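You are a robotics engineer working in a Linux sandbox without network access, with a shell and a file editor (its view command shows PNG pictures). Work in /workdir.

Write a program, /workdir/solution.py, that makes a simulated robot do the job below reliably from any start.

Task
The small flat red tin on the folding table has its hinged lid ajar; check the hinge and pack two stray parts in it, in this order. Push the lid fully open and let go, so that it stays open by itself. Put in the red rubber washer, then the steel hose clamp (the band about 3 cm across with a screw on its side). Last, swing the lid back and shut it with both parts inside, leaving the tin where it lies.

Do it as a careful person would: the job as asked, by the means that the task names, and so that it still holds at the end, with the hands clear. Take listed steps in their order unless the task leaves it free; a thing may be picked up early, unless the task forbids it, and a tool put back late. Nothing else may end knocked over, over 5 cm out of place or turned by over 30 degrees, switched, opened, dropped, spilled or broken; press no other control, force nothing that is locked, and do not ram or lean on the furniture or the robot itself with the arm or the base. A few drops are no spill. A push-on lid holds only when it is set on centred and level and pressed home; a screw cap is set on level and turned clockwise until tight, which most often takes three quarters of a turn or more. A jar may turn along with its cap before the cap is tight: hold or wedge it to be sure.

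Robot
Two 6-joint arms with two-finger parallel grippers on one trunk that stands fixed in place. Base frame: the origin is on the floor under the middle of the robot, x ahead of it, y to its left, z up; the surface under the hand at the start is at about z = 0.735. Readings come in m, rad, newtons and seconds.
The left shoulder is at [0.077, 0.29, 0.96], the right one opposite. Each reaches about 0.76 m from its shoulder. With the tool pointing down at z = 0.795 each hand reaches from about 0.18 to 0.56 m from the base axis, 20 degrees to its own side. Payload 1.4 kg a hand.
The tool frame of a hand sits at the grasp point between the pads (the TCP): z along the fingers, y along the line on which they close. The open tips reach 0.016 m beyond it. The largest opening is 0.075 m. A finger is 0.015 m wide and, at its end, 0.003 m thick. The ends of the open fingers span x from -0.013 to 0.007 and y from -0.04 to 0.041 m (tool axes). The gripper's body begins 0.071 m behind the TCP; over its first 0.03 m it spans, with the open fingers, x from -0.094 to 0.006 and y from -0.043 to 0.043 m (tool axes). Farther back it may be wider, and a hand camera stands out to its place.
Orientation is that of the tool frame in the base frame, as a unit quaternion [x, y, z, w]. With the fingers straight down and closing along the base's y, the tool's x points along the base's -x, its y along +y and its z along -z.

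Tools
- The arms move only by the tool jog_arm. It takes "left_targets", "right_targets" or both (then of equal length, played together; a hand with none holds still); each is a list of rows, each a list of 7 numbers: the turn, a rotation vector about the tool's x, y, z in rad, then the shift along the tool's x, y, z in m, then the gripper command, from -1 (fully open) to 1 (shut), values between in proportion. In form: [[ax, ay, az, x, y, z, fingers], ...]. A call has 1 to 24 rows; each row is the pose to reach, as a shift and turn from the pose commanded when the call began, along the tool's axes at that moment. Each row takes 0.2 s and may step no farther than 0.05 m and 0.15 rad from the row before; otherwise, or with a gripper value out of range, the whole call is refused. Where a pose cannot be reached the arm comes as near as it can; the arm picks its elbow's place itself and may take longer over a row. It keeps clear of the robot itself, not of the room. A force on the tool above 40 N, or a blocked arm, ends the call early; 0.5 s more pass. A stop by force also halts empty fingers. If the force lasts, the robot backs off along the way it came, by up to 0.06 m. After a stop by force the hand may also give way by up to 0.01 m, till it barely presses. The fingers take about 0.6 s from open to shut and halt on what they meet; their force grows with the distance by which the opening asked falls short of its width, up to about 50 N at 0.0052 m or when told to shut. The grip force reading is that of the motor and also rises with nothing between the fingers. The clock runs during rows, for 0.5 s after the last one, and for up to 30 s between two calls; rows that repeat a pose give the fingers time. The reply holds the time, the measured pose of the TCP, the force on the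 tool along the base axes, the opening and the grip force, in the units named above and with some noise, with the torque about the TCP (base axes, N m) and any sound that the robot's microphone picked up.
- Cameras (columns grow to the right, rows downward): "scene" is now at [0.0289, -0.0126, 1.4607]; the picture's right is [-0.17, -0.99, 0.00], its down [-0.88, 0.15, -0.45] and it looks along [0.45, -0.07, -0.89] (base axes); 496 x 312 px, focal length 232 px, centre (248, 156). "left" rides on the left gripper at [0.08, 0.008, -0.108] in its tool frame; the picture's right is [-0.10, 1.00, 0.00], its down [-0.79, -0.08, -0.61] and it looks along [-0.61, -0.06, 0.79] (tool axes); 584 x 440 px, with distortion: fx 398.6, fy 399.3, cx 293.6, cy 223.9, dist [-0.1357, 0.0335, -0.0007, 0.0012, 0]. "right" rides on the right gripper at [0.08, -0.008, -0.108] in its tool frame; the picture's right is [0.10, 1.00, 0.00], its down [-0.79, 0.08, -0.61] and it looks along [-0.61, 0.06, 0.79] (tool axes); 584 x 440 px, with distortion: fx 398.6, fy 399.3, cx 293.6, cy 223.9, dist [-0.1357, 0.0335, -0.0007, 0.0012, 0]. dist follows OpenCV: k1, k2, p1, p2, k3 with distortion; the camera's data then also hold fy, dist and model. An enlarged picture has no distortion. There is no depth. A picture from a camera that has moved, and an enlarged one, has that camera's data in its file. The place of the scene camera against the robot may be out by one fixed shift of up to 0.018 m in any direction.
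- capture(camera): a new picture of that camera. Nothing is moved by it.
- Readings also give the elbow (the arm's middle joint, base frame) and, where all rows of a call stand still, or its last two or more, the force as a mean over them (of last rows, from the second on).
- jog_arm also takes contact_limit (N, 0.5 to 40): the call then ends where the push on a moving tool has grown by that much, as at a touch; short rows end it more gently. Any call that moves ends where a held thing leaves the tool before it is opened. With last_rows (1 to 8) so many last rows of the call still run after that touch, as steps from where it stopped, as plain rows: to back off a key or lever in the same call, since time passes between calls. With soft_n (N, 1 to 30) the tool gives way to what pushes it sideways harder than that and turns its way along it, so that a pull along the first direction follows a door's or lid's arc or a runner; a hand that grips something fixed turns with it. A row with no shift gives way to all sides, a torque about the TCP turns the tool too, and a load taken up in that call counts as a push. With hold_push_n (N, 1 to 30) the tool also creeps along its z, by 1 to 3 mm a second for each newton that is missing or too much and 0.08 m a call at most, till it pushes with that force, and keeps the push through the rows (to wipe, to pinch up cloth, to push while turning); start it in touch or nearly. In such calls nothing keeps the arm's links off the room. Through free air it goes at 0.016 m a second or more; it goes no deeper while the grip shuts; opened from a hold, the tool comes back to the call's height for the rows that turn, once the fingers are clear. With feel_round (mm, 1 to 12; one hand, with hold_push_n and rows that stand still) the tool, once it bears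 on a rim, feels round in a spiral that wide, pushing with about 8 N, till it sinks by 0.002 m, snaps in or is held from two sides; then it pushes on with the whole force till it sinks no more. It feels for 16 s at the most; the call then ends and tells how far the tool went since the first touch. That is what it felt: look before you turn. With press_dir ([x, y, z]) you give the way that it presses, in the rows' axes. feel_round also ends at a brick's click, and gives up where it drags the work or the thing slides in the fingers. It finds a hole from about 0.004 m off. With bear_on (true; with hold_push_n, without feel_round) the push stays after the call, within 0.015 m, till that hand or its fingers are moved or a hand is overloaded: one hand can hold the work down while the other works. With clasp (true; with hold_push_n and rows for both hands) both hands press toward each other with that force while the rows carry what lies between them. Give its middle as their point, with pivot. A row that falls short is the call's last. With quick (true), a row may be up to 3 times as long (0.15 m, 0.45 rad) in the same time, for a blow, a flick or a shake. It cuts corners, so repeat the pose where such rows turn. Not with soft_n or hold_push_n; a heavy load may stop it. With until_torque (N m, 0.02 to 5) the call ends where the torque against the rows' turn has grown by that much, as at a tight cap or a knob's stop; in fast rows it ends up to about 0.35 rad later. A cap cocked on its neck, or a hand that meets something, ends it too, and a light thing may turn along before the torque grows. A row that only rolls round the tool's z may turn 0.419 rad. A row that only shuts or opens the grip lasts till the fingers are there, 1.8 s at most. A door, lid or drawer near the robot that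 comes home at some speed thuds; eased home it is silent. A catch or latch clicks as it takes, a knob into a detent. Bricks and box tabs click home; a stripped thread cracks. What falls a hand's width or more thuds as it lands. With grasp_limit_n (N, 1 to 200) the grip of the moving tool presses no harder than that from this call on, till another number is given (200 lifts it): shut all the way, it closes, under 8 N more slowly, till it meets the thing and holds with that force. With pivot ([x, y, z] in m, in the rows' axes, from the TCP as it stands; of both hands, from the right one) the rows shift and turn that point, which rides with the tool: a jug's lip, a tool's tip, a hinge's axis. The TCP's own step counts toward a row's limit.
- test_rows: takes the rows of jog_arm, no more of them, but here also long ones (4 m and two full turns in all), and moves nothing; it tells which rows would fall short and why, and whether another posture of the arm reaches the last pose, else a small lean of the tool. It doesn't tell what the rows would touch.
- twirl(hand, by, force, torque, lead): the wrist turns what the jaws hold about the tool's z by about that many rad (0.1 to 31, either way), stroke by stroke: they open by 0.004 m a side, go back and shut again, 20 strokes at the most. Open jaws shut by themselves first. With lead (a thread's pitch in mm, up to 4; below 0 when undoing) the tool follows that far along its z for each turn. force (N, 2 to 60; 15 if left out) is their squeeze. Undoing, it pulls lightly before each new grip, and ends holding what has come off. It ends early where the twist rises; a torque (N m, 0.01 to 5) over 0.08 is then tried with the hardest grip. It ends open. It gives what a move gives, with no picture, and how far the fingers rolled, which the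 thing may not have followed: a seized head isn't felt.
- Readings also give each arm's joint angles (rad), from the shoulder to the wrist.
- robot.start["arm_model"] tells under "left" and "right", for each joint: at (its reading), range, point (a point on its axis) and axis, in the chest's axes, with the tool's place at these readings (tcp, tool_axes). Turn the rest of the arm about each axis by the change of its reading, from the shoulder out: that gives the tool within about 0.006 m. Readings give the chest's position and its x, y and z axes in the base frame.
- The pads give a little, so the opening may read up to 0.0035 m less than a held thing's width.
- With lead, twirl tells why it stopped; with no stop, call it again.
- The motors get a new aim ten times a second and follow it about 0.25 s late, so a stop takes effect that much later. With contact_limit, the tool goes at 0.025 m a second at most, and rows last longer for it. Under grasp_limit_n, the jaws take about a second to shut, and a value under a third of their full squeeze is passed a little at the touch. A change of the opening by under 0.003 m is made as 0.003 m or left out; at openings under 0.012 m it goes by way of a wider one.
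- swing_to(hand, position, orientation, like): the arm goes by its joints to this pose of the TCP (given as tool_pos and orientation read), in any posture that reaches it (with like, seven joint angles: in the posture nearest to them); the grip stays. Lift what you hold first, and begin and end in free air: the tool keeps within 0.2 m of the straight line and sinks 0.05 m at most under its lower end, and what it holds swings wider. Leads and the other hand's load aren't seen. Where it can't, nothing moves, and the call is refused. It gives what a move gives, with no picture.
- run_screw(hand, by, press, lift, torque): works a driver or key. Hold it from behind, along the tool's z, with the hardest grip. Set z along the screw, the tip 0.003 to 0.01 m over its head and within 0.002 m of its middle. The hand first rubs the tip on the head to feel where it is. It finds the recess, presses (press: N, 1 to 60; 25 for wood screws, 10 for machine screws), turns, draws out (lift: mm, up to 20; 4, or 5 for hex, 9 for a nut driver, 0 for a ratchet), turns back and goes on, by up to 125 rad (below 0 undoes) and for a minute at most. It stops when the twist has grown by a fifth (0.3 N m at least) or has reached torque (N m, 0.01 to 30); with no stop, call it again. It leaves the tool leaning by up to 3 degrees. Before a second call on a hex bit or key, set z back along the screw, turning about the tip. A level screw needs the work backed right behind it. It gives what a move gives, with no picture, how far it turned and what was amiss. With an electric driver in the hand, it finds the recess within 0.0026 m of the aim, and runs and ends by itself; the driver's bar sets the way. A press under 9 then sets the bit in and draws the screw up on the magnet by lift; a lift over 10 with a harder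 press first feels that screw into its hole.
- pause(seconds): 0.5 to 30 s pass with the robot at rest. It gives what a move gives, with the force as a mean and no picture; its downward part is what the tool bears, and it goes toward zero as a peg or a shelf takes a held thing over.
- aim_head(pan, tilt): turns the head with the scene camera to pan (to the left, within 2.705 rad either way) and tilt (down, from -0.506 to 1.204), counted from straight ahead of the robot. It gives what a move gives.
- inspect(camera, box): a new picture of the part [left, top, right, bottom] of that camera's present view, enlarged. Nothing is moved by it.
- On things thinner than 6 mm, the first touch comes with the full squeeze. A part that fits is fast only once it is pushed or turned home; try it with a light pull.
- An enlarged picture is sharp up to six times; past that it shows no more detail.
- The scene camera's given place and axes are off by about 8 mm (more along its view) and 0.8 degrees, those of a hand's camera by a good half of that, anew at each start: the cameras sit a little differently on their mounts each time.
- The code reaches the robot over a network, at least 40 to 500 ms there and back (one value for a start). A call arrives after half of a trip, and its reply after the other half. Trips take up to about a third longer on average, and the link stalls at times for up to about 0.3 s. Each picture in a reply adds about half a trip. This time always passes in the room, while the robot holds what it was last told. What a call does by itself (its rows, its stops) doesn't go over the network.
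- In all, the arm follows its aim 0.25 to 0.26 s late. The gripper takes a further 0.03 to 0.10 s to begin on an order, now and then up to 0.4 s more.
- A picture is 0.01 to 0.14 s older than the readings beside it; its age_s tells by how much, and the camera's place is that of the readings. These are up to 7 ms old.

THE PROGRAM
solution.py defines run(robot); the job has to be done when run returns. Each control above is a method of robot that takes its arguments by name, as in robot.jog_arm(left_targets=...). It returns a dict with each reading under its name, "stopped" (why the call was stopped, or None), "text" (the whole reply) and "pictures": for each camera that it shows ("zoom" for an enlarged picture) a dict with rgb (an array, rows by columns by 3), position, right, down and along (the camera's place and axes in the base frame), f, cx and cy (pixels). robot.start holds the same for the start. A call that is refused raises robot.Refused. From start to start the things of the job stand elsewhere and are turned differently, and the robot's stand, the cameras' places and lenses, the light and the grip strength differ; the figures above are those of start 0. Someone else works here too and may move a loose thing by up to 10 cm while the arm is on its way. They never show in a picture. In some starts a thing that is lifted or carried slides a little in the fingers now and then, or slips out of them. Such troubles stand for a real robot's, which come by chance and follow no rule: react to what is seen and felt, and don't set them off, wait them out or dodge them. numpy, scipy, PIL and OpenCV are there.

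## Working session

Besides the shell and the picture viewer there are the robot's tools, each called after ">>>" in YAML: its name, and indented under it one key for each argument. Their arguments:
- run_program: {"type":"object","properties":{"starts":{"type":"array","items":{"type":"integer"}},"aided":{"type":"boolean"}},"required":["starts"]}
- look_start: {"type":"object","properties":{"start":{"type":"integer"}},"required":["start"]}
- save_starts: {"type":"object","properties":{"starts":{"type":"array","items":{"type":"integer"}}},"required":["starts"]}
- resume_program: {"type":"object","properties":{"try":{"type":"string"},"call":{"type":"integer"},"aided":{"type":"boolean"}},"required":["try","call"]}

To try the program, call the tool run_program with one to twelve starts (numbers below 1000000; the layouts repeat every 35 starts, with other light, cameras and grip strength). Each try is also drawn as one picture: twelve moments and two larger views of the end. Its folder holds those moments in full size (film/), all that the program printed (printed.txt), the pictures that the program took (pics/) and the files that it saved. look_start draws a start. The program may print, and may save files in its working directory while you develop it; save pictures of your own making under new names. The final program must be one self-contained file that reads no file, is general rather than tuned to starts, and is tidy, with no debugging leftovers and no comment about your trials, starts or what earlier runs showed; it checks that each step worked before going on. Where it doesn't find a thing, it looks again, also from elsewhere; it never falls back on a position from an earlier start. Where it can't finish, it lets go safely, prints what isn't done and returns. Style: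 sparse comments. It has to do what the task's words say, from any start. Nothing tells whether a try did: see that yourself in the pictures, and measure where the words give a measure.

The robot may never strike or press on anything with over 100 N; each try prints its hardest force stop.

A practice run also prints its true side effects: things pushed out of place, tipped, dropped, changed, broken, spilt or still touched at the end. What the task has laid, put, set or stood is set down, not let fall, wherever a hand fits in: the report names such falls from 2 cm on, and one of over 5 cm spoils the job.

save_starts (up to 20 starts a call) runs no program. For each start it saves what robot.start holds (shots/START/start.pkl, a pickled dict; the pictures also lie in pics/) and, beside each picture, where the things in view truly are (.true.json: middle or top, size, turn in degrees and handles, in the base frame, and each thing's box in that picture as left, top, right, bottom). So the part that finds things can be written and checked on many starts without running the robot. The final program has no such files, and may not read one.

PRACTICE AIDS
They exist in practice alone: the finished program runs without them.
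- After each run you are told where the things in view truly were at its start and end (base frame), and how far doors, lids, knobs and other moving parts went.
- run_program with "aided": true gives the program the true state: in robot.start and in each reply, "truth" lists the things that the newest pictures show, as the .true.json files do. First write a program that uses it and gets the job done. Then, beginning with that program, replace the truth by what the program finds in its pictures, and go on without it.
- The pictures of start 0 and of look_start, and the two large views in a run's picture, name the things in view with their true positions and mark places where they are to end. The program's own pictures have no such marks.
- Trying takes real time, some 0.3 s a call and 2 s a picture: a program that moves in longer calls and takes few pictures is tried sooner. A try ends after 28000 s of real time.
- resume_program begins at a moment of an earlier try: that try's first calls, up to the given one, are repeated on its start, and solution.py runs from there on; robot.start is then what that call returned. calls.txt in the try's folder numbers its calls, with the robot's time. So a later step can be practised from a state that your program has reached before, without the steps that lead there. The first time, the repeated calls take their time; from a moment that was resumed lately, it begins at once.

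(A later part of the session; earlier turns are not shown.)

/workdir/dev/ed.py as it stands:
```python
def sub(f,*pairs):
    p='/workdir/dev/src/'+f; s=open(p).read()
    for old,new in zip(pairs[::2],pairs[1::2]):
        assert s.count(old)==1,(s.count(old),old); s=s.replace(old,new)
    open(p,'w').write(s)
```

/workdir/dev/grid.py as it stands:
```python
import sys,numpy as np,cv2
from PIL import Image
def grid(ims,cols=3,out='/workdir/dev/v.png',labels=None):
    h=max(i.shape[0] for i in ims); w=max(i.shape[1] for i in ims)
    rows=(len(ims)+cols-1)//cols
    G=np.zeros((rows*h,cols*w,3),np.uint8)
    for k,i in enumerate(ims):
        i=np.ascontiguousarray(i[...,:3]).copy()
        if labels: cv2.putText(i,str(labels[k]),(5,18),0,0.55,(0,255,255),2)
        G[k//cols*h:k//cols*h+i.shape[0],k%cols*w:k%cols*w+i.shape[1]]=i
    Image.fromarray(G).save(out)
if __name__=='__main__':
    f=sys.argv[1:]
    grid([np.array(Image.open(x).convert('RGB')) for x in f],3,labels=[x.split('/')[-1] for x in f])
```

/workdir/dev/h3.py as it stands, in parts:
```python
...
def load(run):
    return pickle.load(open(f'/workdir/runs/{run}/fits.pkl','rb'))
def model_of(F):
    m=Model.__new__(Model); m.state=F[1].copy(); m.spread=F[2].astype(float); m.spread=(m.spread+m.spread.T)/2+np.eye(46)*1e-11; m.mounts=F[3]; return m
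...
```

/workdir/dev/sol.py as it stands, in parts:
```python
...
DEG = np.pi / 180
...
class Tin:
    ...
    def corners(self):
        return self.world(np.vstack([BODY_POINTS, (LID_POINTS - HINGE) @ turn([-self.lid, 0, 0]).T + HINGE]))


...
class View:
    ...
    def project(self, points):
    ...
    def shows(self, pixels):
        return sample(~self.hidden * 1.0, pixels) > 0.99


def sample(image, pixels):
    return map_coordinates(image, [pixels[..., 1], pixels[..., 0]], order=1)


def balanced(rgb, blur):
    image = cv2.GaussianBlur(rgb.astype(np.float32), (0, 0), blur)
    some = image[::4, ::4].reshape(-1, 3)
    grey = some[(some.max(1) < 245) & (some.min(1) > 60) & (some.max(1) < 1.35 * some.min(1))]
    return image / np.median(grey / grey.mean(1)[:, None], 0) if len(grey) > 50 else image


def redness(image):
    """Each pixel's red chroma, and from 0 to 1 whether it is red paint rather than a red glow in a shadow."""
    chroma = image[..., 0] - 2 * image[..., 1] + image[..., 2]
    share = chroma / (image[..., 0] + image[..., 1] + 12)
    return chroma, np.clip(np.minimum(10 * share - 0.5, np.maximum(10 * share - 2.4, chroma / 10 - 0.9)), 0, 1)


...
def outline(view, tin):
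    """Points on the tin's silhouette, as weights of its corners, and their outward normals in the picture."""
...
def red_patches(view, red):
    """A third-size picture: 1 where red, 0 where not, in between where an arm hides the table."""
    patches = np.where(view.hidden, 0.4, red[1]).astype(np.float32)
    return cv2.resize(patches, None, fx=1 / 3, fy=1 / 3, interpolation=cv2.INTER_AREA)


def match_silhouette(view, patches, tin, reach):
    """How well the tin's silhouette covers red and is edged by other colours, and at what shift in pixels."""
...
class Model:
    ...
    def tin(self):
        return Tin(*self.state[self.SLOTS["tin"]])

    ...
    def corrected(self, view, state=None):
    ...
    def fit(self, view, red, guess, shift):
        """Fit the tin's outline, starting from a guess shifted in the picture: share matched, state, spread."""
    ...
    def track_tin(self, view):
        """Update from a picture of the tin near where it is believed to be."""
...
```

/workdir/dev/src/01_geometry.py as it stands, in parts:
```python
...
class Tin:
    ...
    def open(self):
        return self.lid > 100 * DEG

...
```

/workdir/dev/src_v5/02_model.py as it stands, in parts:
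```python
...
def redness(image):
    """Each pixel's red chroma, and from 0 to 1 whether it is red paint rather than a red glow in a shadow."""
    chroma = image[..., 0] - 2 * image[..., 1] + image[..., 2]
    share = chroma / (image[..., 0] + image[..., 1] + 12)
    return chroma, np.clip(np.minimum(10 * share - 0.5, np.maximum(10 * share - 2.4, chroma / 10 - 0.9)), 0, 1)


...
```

```bash
cd /workdir/dev; cat h3.py | head -50; python - <<'E'
import pickle
F=pickle.load(open('/workdir/runs/031_start140/fits.pkl','rb'))
for k,f in enumerate(F[:48]): print(k,f[0]['camera'][0],round(f[5]['red tin lid']['now']),end='; ')
E
```

```text
import pickle,sys,numpy as np,cv2
from sol import *
from grid import grid
def load(run):
    return pickle.load(open(f'/workdir/runs/{run}/fits.pkl','rb'))
def model_of(F):
    m=Model.__new__(Model); m.state=F[1].copy(); m.spread=F[2].astype(float); m.spread=(m.spread+m.spread.T)/2+np.eye(46)*1e-11; m.mounts=F[3]; return m
def draw(F):
    v=View(**F[0]); m=model_of(F); red=redness(balanced(v.rgb,0.8))
    G=[(Tin(**g),sh) for g,sh in F[4]]
    s=m.accept(v,red,G)
    seen=m.corrected(v); w,n=outline(seen,m.tin); px=seen.project(w@m.tin.corners())
    found,good=red_edges(red,px,n,3)
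    im=cv2.resize(v.rgb,None,fx=2,fy=2,interpolation=cv2.INTER_CUBIC)
    for p,f,g in zip(px,found,good):
        cv2.circle(im,tuple(np.int32(p*2+.5)),1,(0,255,255),-1)
        if g>0: cv2.circle(im,tuple(np.int32(f*2+.5)),1,(0,255,0) if g==1 else (0,0,255),-1)
    return im,s
if __name__=='__main__':
    ims=[];L=[]
    for a in sys.argv[1:]:
        run,k=a.split(':'); im,s=draw(load(run)[int(k)]); ims.append(im); L.append('%s %.2f'%(a,s))
    grid(ims,2,labels=L)
0 s 45; 1 s 45; 2 l 45; 3 l 45; 4 l 45; 5 l 45; 6 l 45; 7 s 45; 8 r 45; 9 r 45; 10 r 45; 11 r 45; 12 r 45; 13 s 45; 14 s 45; 15 l 45; 16 l 45; 17 s 45; 18 s 45; 19 s 45; 20 l 45; 21 r 44; 22 s 130; 23 s 130; 24 l 130; 25 s 130; 26 l 130; 27 s 130; 28 l 130; 29 l 130; 30 s 130; 31 r 130; 32 l 130; 33 s 56; 34 s 56; 35 s 56; 36 s 56; 37 s 56; 38 s 56; 39 l 56; 40 s 0; 41 s 0; 42 l 0; 43 s 0; 44 s 0; 45 s 0; 46 s 0; 47 s 0; 
```

```bash
cd /workdir/dev; python h3.py 031_start140:36 031_start140:38 031_start140:39 031_start140:41
```

```text
(no output)
```

View /workdir/dev/v.png

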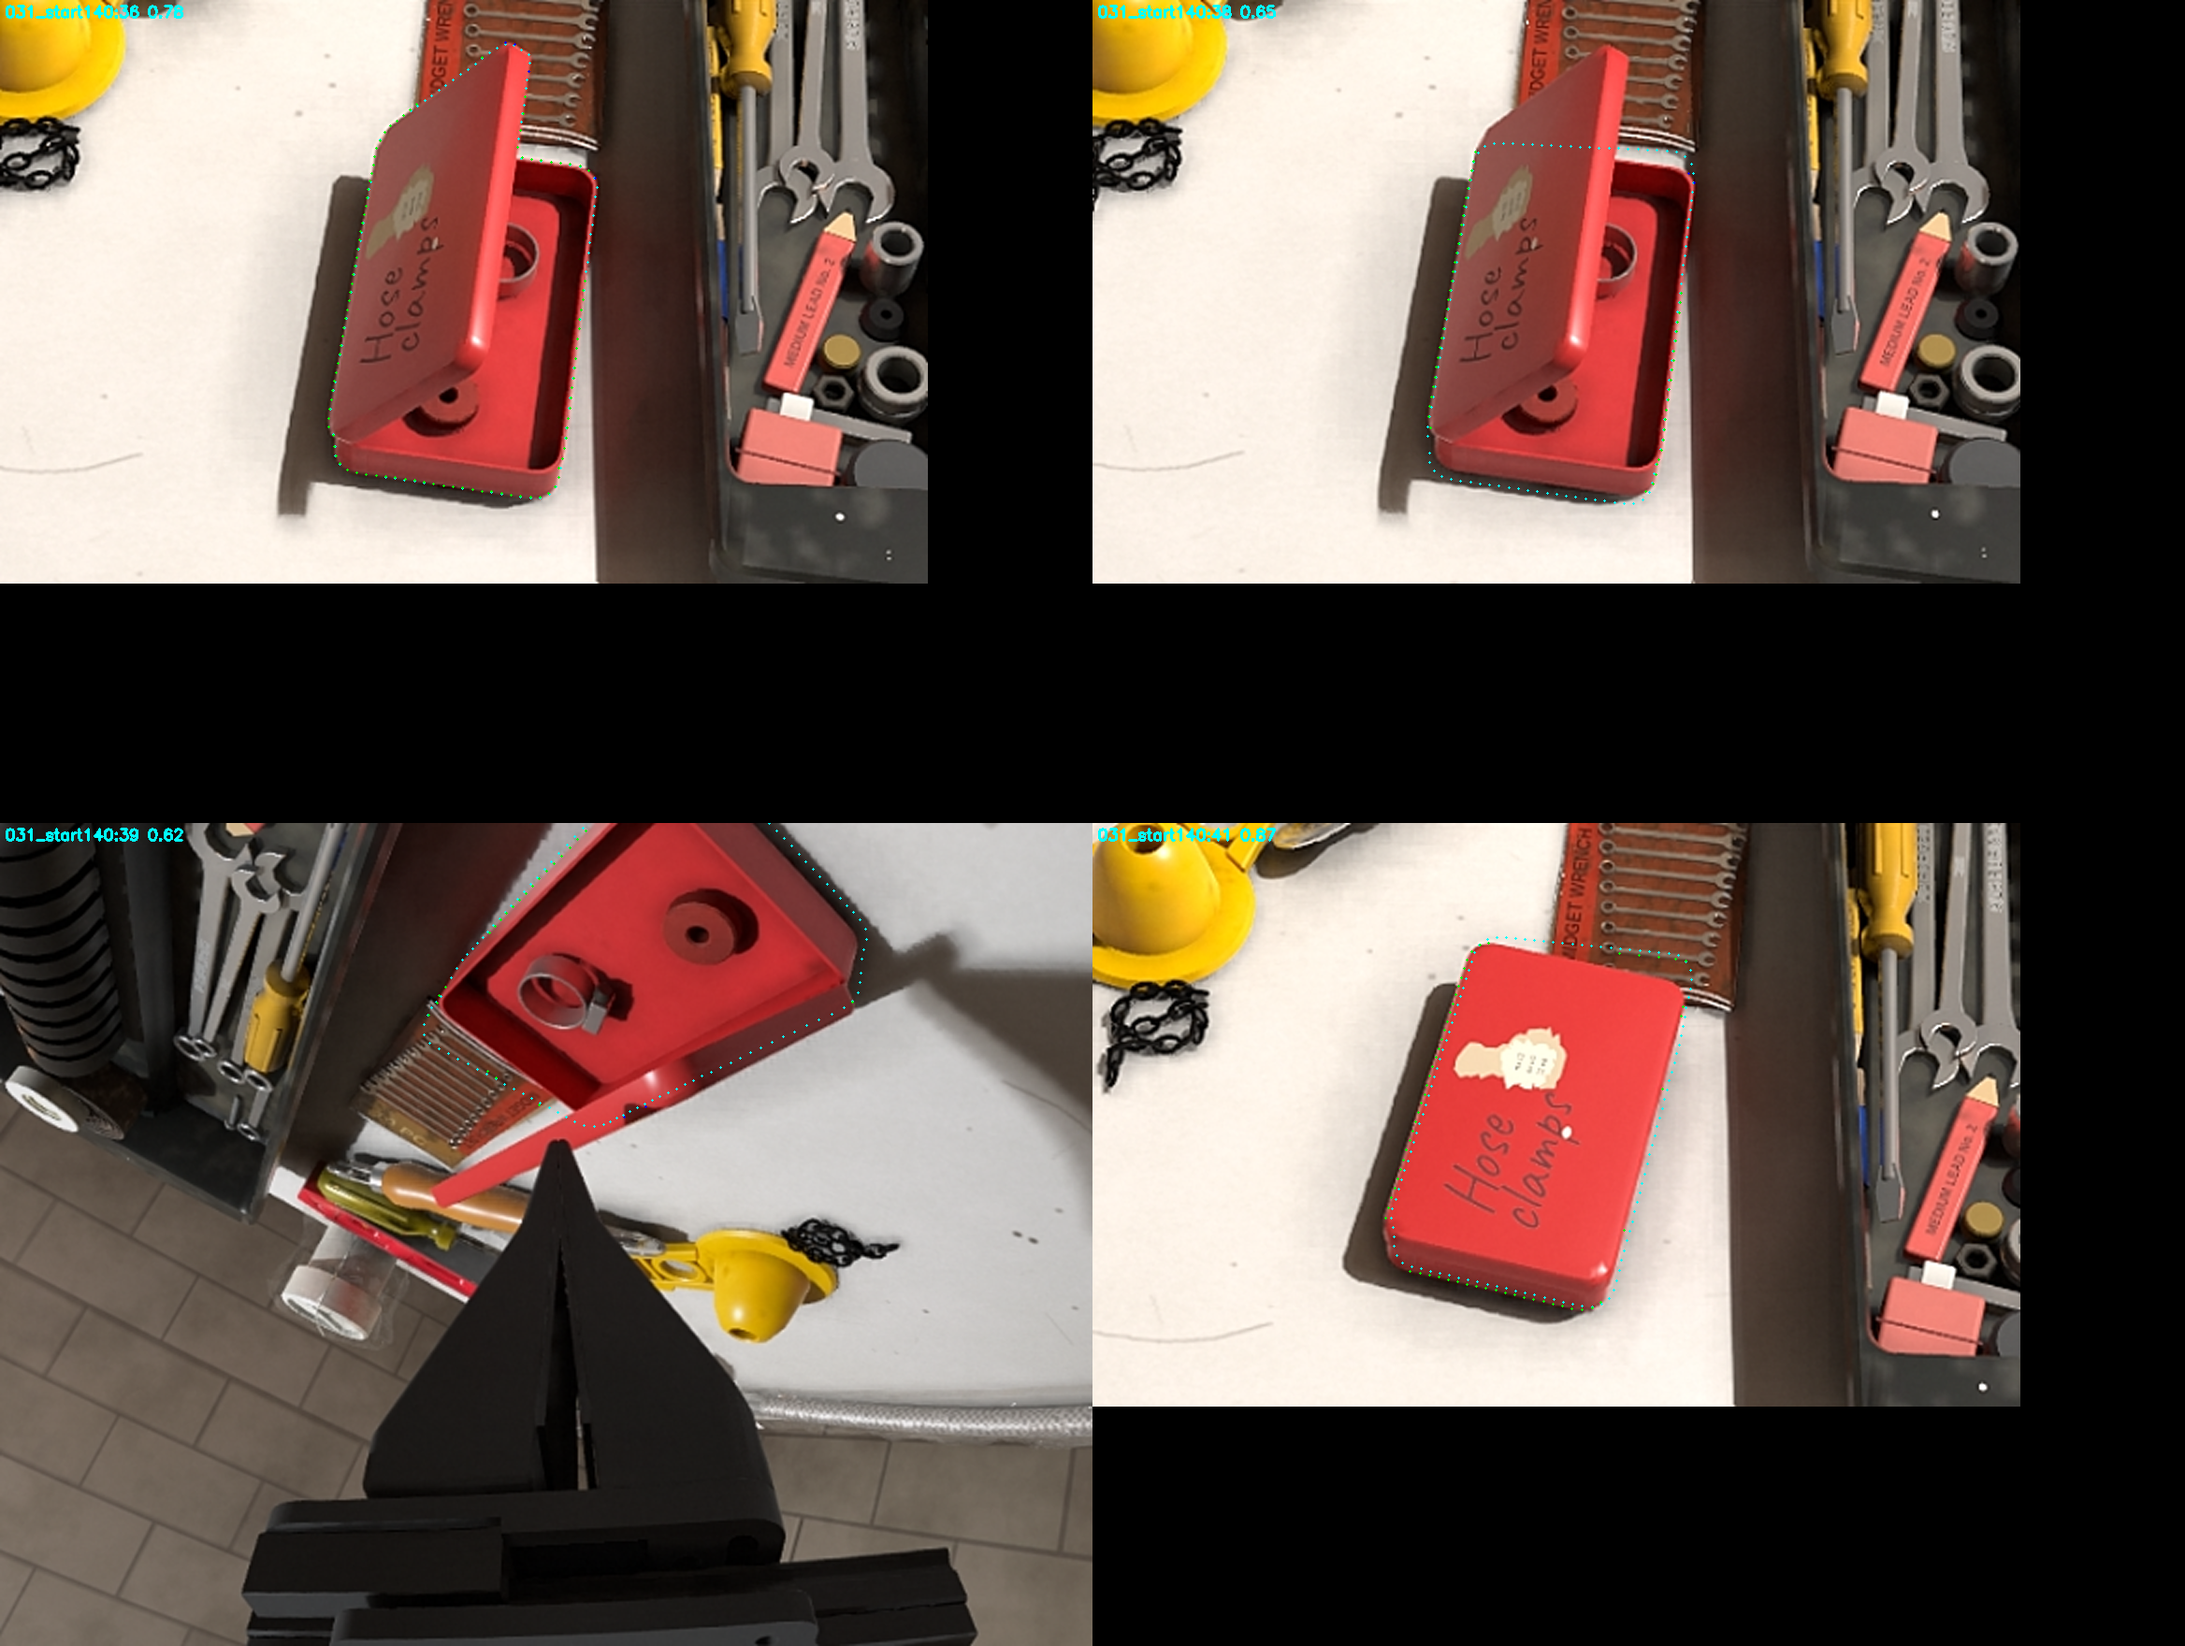

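```bash
cd /workdir/dev; cat > j1.py <<'E'
# colours just inside the tin's outline, and of red things outside it
import glob,pickle,numpy as np,cv2
from sol import *
from h3 import load,model_of
IN=[];OUT=[]
for d in sorted(glob.glob('/workdir/runs/0[23]*/fits.pkl')):
    run=d.split('/')[-2]; F=load(run)
    for k in range(1,len(F)-1,2):
        f=F[k]; T=f[5]
        if not T or 'red tin lid' not in T: continue
        m=model_of(F[k+1]); v=View(**f[0])
        l=T['red tin lid']
        if abs(m.tin.lid/DEG-l['now'])>2.5 or (F[k+1][1]==f[1]).all(): continue
        seen=m.corrected(v); im=balanced(v.rgb,0.8); ch,paint=redness(im)
        try: w,n=outline(seen,m.tin)
        except Exception: continue
        px=seen.project(w@m.tin.corners())
        for L,off in ((IN,-2.5),(OUT,5),(OUT,9)):
            p=px+off*n; ok=v.shows(p)&(sample(paint,p)>0.5)
            c=np.stack([sample(im[...,j],p[ok]) for j in range(3)],1)
            L+=[(run,k,v.camera,c)]
pickle.dump((IN,OUT),open('j1.pkl','wb'))
E
OMP_NUM_THREADS=1 python j1.py; python - <<'E'
import pickle,numpy as np
IN,OUT=pickle.load(open('/workdir/dev/j1.pkl','rb'))
h=lambda c:(c[:,1]-c[:,2])/(c[:,0]-c[:,1]+6)
for name,L in (('in',IN),('out',OUT)):
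    for cam in 'slr':
        c=np.vstack([x[3] for x in L if x[2][0]==cam]); print(name,cam,len(c),np.percentile(h(c),[1,10,25,50,75,90,97,99]).round(2))
import collections
by=collections.defaultdict(list)
for r,k,cam,c in IN: by[r,cam].append(c)
w=sorted((np.percentile(h(np.vstack(v)),90).round(2),k) for k,v in by.items() if len(np.vstack(v))>50); print(w[-8:])
for r in ('031_start140','024_start35','031_start149'):
  for L in (IN,OUT):
    c=np.vstack([x[3] for x in L if x[0]==r]); print(r,len(c),np.percentile(h(c),[1,10,25,50,75,90,97,99]).round(2))
E
```

```text
in s 53668 [-0.02 -0.01  0.    0.02  0.04  0.08  0.12  0.15]
in l 25650 [-0.09 -0.01  0.    0.02  0.05  0.08  0.12  0.15]
in r 19596 [-0.14 -0.03 -0.01  0.01  0.04  0.09  0.15  0.18]
out s 1628 [-0.02  0.06  0.14  0.18  0.36  0.39  0.42  0.45]
out l 1062 [-0.11  0.01  0.05  0.15  0.21  0.37  0.4   0.42]
out r 513 [-0.15 -0.03 -0.    0.05  0.11  0.17  0.32  0.39]
[(np.float32(0.14), ('031_start150', 'scene')), (np.float32(0.15), ('023_start10', 'left')), (np.float32(0.15), ('031_start143', 'right')), (np.float32(0.16), ('023_start10', 'scene')), (np.float32(0.16), ('023_start12', 'right')), (np.float32(0.16), ('024_start40', 'right')), (np.float32(0.16), ('026_start96', 'right')), (np.float32(0.16), ('031_start145', 'right'))]
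031_start140 2653 [-0.12 -0.01 -0.    0.    0.03  0.05  0.09  0.14]
031_start140 730 [-0.07  0.06  0.1   0.16  0.35  0.38  0.41  0.44]
024_start35 1631 [-0.14 -0.02 -0.01  0.    0.03  0.06  0.09  0.14]
024_start35 416 [-0.08  0.04  0.09  0.15  0.26  0.36  0.39  0.41]
031_start149 1703 [-0.03 -0.01 -0.01  0.01  0.04  0.07  0.12  0.15]
031_start149 113 [-0.02  0.14  0.15  0.23  0.37  0.39  0.41  0.42]
```

```bash
cd /workdir/dev; cat > j2.py <<'E'
# re-run all recorded tracks with the present source: j2.py out.pkl part
import glob,pickle,sys,numpy as np,importlib
import sol
from sol import *
from h3 import load,model_of
out=[]
runs=[d.split('/')[-2] for d in sorted(glob.glob('/workdir/runs/0[23]*/fits.pkl'))]
for run in [r for r in runs if r[:3]>='023'][int(sys.argv[2])::2]:
    F=load(run)
    for k,f in enumerate(F):
        T=f[5]
        if not T or 'red tin lid' not in T or len(f[4])>2: continue
        if run=='031_start140' and k>36: continue
        if k>45: break
        m=model_of(f); s=m.track_tin(View(**f[0])); l=T['red tin lid']
        out.append((run,k,f[0]['camera'],s,m.tin.lid/DEG-l['now'],(m.tin.yaw/DEG-np.degrees(np.arctan2(-l['axis'][1],-l['axis'][0]))+90)%180-90,l['now']))
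pickle.dump(out,open(sys.argv[1]+sys.argv[2],'wb'))
E
cat > j3.py <<'E'
import pickle,sys,numpy as np
for name in sys.argv[1:]:
    R=pickle.load(open(name+'0','rb'))+pickle.load(open(name+'1','rb'))
    for cam in ('scene','hand'):
        r=[x for x in R if (x[2]=='scene')==(cam=='scene')]; s=np.array([x[3] for x in r]); e=np.abs([x[4] for x in r])
        print(name,cam,len(r),'zero',(s==0).sum(),'pct',np.percentile(s[s>0],[0,1,5,25,50]).round(2),'lid err',np.percentile(e[s>0],[50,90,99,100]).round(1))
    print('  low scene',[(x[0][:3]+x[0][9:],x[1],round(float(x[3]),2),round(float(x[4]),1)) for x in R if x[2]=='scene' and (x[3]<0.83 or abs(x[4])>2)][:24])
E
export OMP_NUM_THREADS=1; time (python j2.py /tmp/old 0 & python j2.py /tmp/old 1; wait); python j3.py /tmp/old
```

```text
/tmp/old scene 750 zero 42 pct [0.74 0.77 0.89 0.97 0.99] lid err [ 0.3  0.7  2.1 24.1]
/tmp/old hand 1099 zero 119 pct [0.6  0.67 0.72 0.91 0.96] lid err [0.3 0.8 1.5 4.6]
  low scene [('02310', 19, 0.0, 0.0), ('02310', 20, 0.0, 0.0), ('02313', 30, 0.75, 0.0), ('02313', 32, 0.74, 0.0), ('02327', 19, 0.99, -2.6), ('02411', 1, 0.82, -24.1), ('02411', 17, 0.98, -2.0), ('02411', 20, 0.99, -2.1), ('02411', 22, 0.81, -2.1), ('02418', 17, 0.98, -2.3), ('02418', 18, 0.98, -2.2), ('02418', 22, 0.98, -2.0), ('02418', 25, 0.98, -2.1), ('02436', 21, 0.0, 1.7), ('02436', 34, 0.99, -3.4), ('02436', 36, 0.81, -1.4), ('02439', 19, 0.0, 0.0), ('02439', 20, 0.0, 0.0), ('02536', 22, 0.82, -0.9), ('02621', 24, 0.0, -0.2), ('02621', 25, 0.0, -0.2), ('02621', 31, 0.0, -0.7), ('02621', 32, 0.0, -0.7), ('02673', 22, 0.0, -0.1)]
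real	1m23.739s
user	2m44.574s
sys	0m0.440s
```

```bash
cd /workdir/dev; python - <<'E'
from ed import sub
sub('02_model.py','''    """Each pixel's red chroma, and from 0 to 1 whether it is red paint rather than a red glow in a shadow."""
    chroma = image[..., 0] - 2 * image[..., 1] + image[..., 2]
    share = chroma / (image[..., 0] + image[..., 1] + 12)
    return chroma, np.clip(np.minimum(10 * share - 0.5, np.maximum(10 * share - 2.4, chroma / 10 - 0.9)), 0, 1)
''','''    """Each pixel's red chroma, and from 0 to 1 whether it is red paint rather than brown or a red glow in a shadow."""
    r, g, b = np.moveaxis(image, -1, 0)
    chroma = r - 2 * g + b
    share, brown = chroma / (r + g + 12), (g - b) / (np.abs(r - g) + 6)
    return chroma, np.clip(np.min([10 * share - 0.5, np.maximum(10 * share - 2.4, chroma / 10 - 0.9), 3.3 - 10 * brown], 0), 0, 1)
''')
E
python build.py; export OMP_NUM_THREADS=1; python j2.py /tmp/new 0 & python j2.py /tmp/new 1; wait; python j3.py /tmp/new; python - <<'E'
import pickle
o=pickle.load(open('/tmp/old0','rb'))+pickle.load(open('/tmp/old1','rb')); n=pickle.load(open('/tmp/new0','rb'))+pickle.load(open('/tmp/new1','rb'))
print([(a[0][:3]+a[0][9:],a[1],a[2][0],round(float(a[3]),2),round(float(b[3]),2)) for a,b in zip(o,n) if abs(a[3]-b[3])>0.05])
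E
python h3.py 024_start11:1 023_start13:30 024_start11:22 031_start140:41
```

```text
/tmp/new scene 750 zero 41 pct [0.74 0.77 0.9  0.97 0.99] lid err [ 0.3  0.7  2.  24. ]
/tmp/new hand 1099 zero 118 pct [0.61 0.66 0.72 0.91 0.96] lid err [0.3 0.8 1.5 4.6]
  low scene [('02310', 19, 0.0, 0.0), ('02310', 20, 0.0, 0.0), ('02313', 30, 0.75, 0.0), ('02313', 32, 0.74, 0.0), ('02327', 19, 0.99, -2.6), ('02411', 1, 0.82, -24.0), ('02411', 17, 0.98, -2.0), ('02411', 20, 0.99, -2.1), ('02411', 22, 0.83, -2.1), ('02418', 17, 0.98, -2.3), ('02418', 18, 0.99, -2.2), ('02418', 25, 1.0, -2.0), ('02436', 21, 0.0, 1.7), ('02436', 34, 0.99, -3.4), ('02436', 36, 0.81, -1.4), ('02439', 19, 0.0, 0.0), ('02439', 20, 0.0, 0.0), ('02536', 22, 0.82, -0.9), ('02621', 24, 0.0, -0.2), ('02621', 25, 0.0, -0.2), ('02621', 31, 0.0, -0.7), ('02621', 32, 0.0, -0.7), ('02673', 22, 0.0, -0.1), ('02734', 24, 0.0, 0.0)]
[('02313', 29, 'r', 0.72, 0.65), ('0238', 3, 'l', 0.91, 0.96), ('0238', 7, 's', 0.93, 0.99), ('02529', 12, 'r', 0.93, 0.88), ('02536', 12, 'r', 0.85, 0.79), ('02722', 34, 'l', 0.81, 0.88), ('031140', 3, 'l', 0.85, 0.91), ('031140', 14, 's', 0.84, 0.9), ('031140', 17, 's', 0.0, 0.82), ('031140', 21, 'r', 0.87, 0.93), ('031140', 33, 's', 0.79, 0.89), ('031140', 35, 's', 0.79, 0.88), ('031140', 36, 's', 0.78, 0.87), ('031146', 13, 's', 0.93, 0.98), ('0239', 16, 'r', 0.85, 0.9), ('02435', 26, 'l', 0.0, 0.87), ('02435', 31, 's', 0.86, 0.92), ('02452', 12, 'r', 0.99, 0.91)]
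```

View /workdir/dev/v.png

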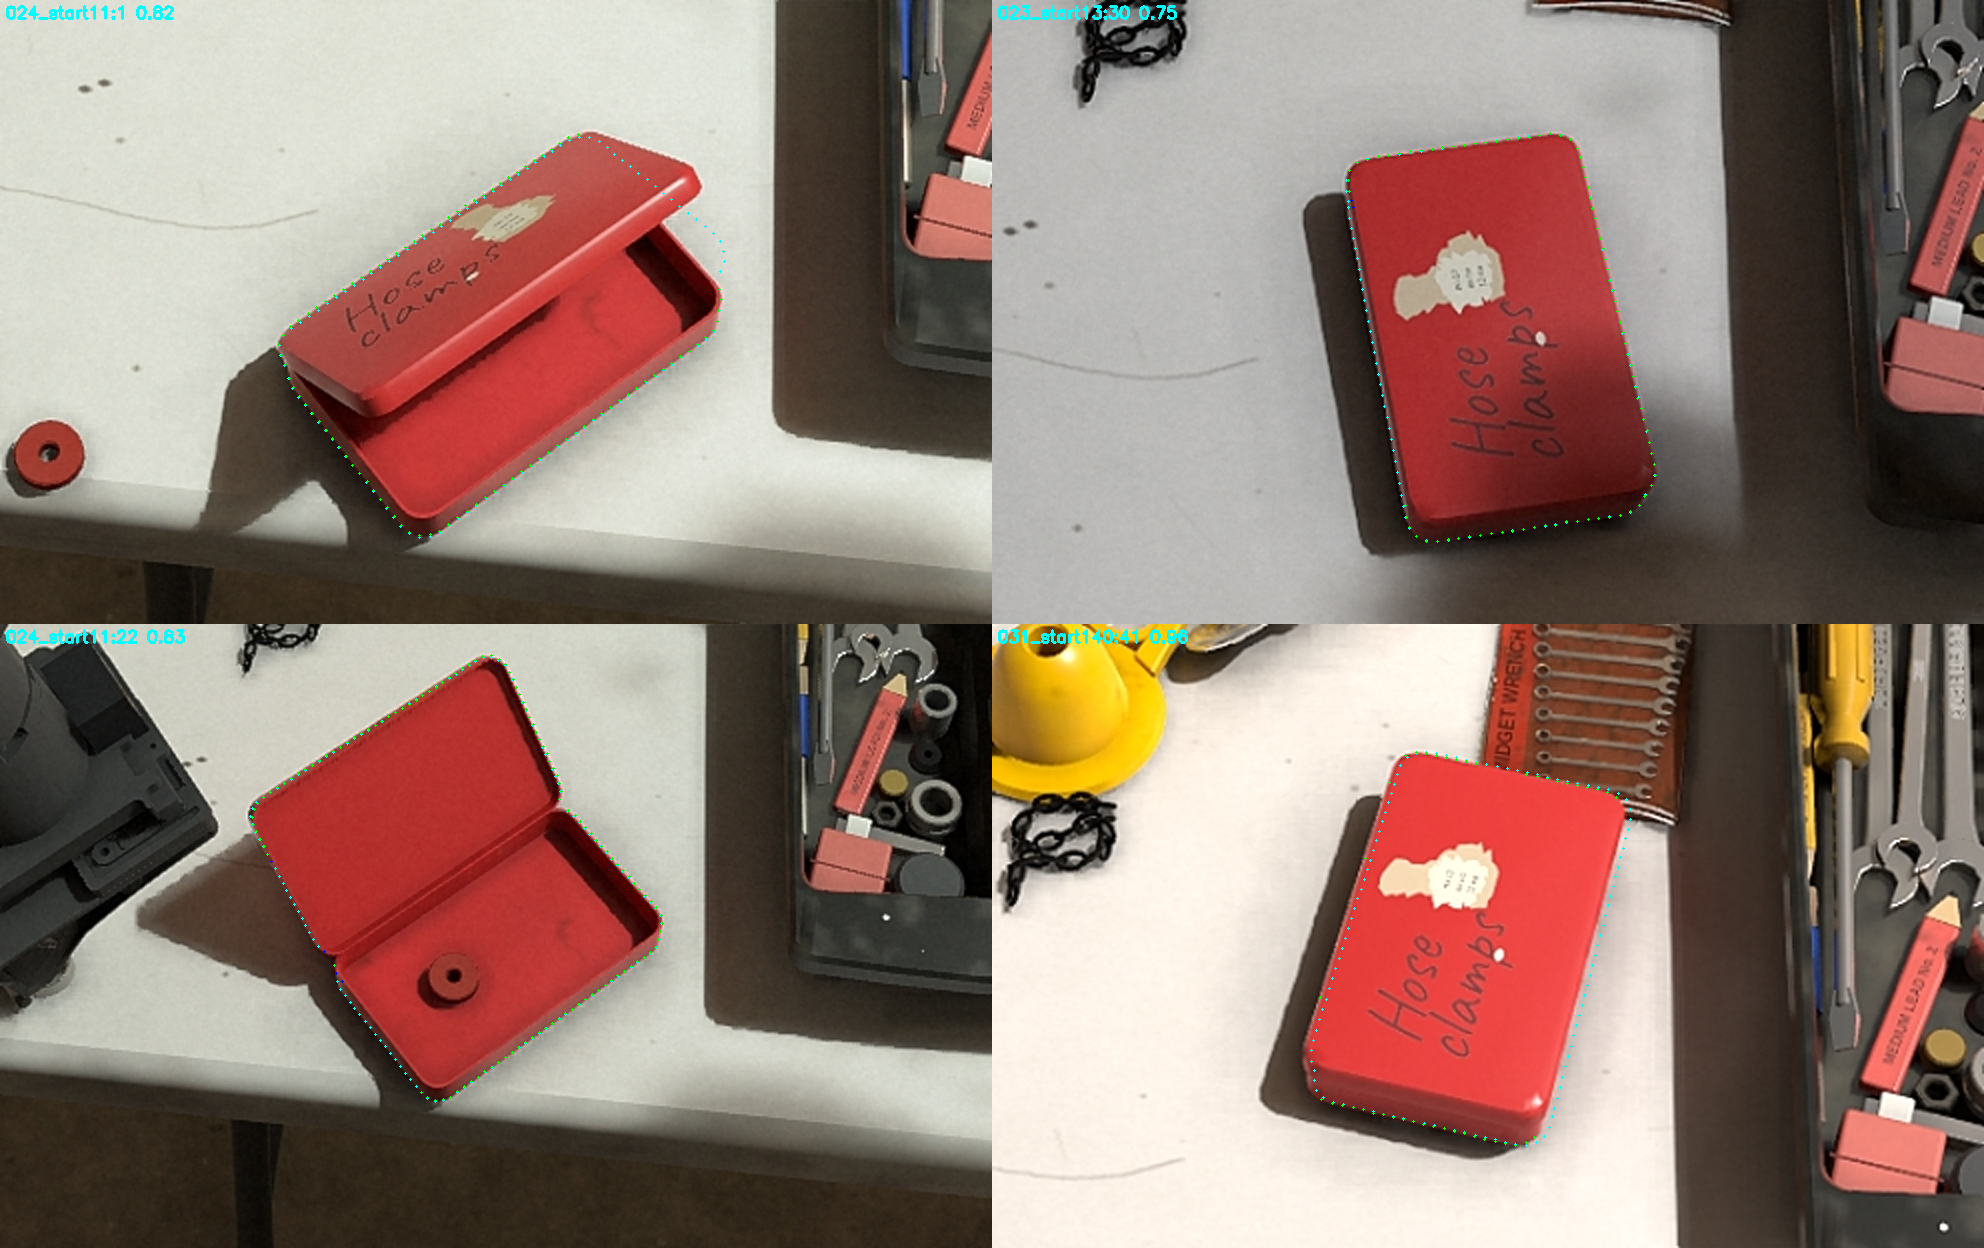

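```bash
cd /workdir/dev; cat > j4.py <<'E'
import glob,pickle,sys,numpy as np
from sol import *
from h3 import load,model_of
out=[]
runs=[d.split('/')[-2] for d in sorted(glob.glob('/workdir/runs/0[23]*/fits.pkl'))]
for run in [r for r in runs if r[:3]>='023'][int(sys.argv[1])::2]:
    F=load(run); seen_l=[]
    for k,f in enumerate(F[:42]):
        T=f[5]
        if not T or 'red tin lid' not in T or len(f[4])>2 or f[0]['camera']!='scene' or f[2][-1,-1]<0.5: continue
        now=T['red tin lid']['now']
        if any(abs(now-l)<4 for l in seen_l): continue
        seen_l.append(now)
        m=model_of(f); v=View(**f[0]); seen=m.corrected(v); red=redness(balanced(v.rgb,0.8)); patches=red_patches(v,red); res=[]
        for lid in np.arange(0,131,10)*DEG:
            t=replace(m.tin,lid=lid); a,sh=match_silhouette(seen,patches,t,110)
            s,st,_=m.fit(v,red,t,sh)
            if st is None: continue
            t2=Tin(*st[42:]); a2=match_silhouette(m.corrected(v,st),patches,t2,3)[0]
            res.append((lid/DEG,a,s,a2,t2.lid/DEG))
        out.append((run,k,now,np.array(res)))
pickle.dump(out,open('/tmp/j4_'+sys.argv[1],'wb'))
E
export OMP_NUM_THREADS=1; python j4.py 0 & python j4.py 1; wait; python - <<'E'
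import pickle,numpy as np
R=pickle.load(open('/tmp/j4_0','rb'))+pickle.load(open('/tmp/j4_1','rb')); o=[]
for run,k,now,r in R:
    ok=(np.abs(np.clip(r[:,4],0,130)-now)<4)&(r[:,2]>0); bad=(np.abs(np.clip(r[:,4],0,130)-now)>=4)&(r[:,2]>0)
    if not ok.any(): print('none',run,k,now,r[:,2].max().round(2)); continue
    rank=np.where(ok[np.argsort(-r[:,1])])[0][0]
    if bad.any(): o.append((round(r[ok,2].max()-r[bad,2].max(),2),round(r[ok,3].max()-r[bad,3].max(),2),round(r[ok,2].max(),2),rank,run[:3]+run[9:],round(now),round(r[bad,4][r[bad,2].argmax()])))
    elif rank>0: print('rank',rank,run,now)
print(len(R)); f=lambda L:[tuple(x if isinstance(x,(str,int)) else float(x) for x in l) for l in L]
print(f(sorted(o)[:10])); print(f(sorted(o,key=lambda x:x[1])[:8])); print(f([x for x in o if x[3]>0]))
E
```

```text
213
[(0.01, 0.06, 0.75, 0.0, '02313', 0, 34), (0.04, 0.08, 0.75, 0.0, '02452', 0, 34), (0.06, 0.07, 0.76, 0.0, '031148', 0, 30), (0.12, -0.0, 1.0, 0.0, '031144', 0, 6), (0.13, -0.01, 1.0, 0.0, '02439', 0, 6), (0.13, 0.04, 0.96, 0.0, '02411', 55, 47), (0.13, 0.07, 0.95, 0.0, '02723', 7, -10), (0.13, 0.08, 0.96, 0.0, '0238', 54, -10), (0.13, 0.09, 0.96, 0.0, '031148', 56, -13), (0.14, 0.01, 0.96, 0.0, '031151', 54, 49)]
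[(0.13, -0.01, 1.0, 0.0, '02439', 0, 6), (0.2, -0.0, 1.0, 0.0, '02728', 130, 118), (0.12, -0.0, 1.0, 0.0, '031144', 0, 6), (0.2, 0.01, 1.0, 0.0, '02728', 0, 15), (0.18, 0.01, 1.0, 0.0, '0239', 0, 4), (0.17, 0.01, 1.0, 0.0, '031141', 0, 8), (0.42, 0.01, 1.0, 0.0, '031147', 0, 11), (0.14, 0.01, 0.96, 0.0, '031151', 54, 49)]
[]
```

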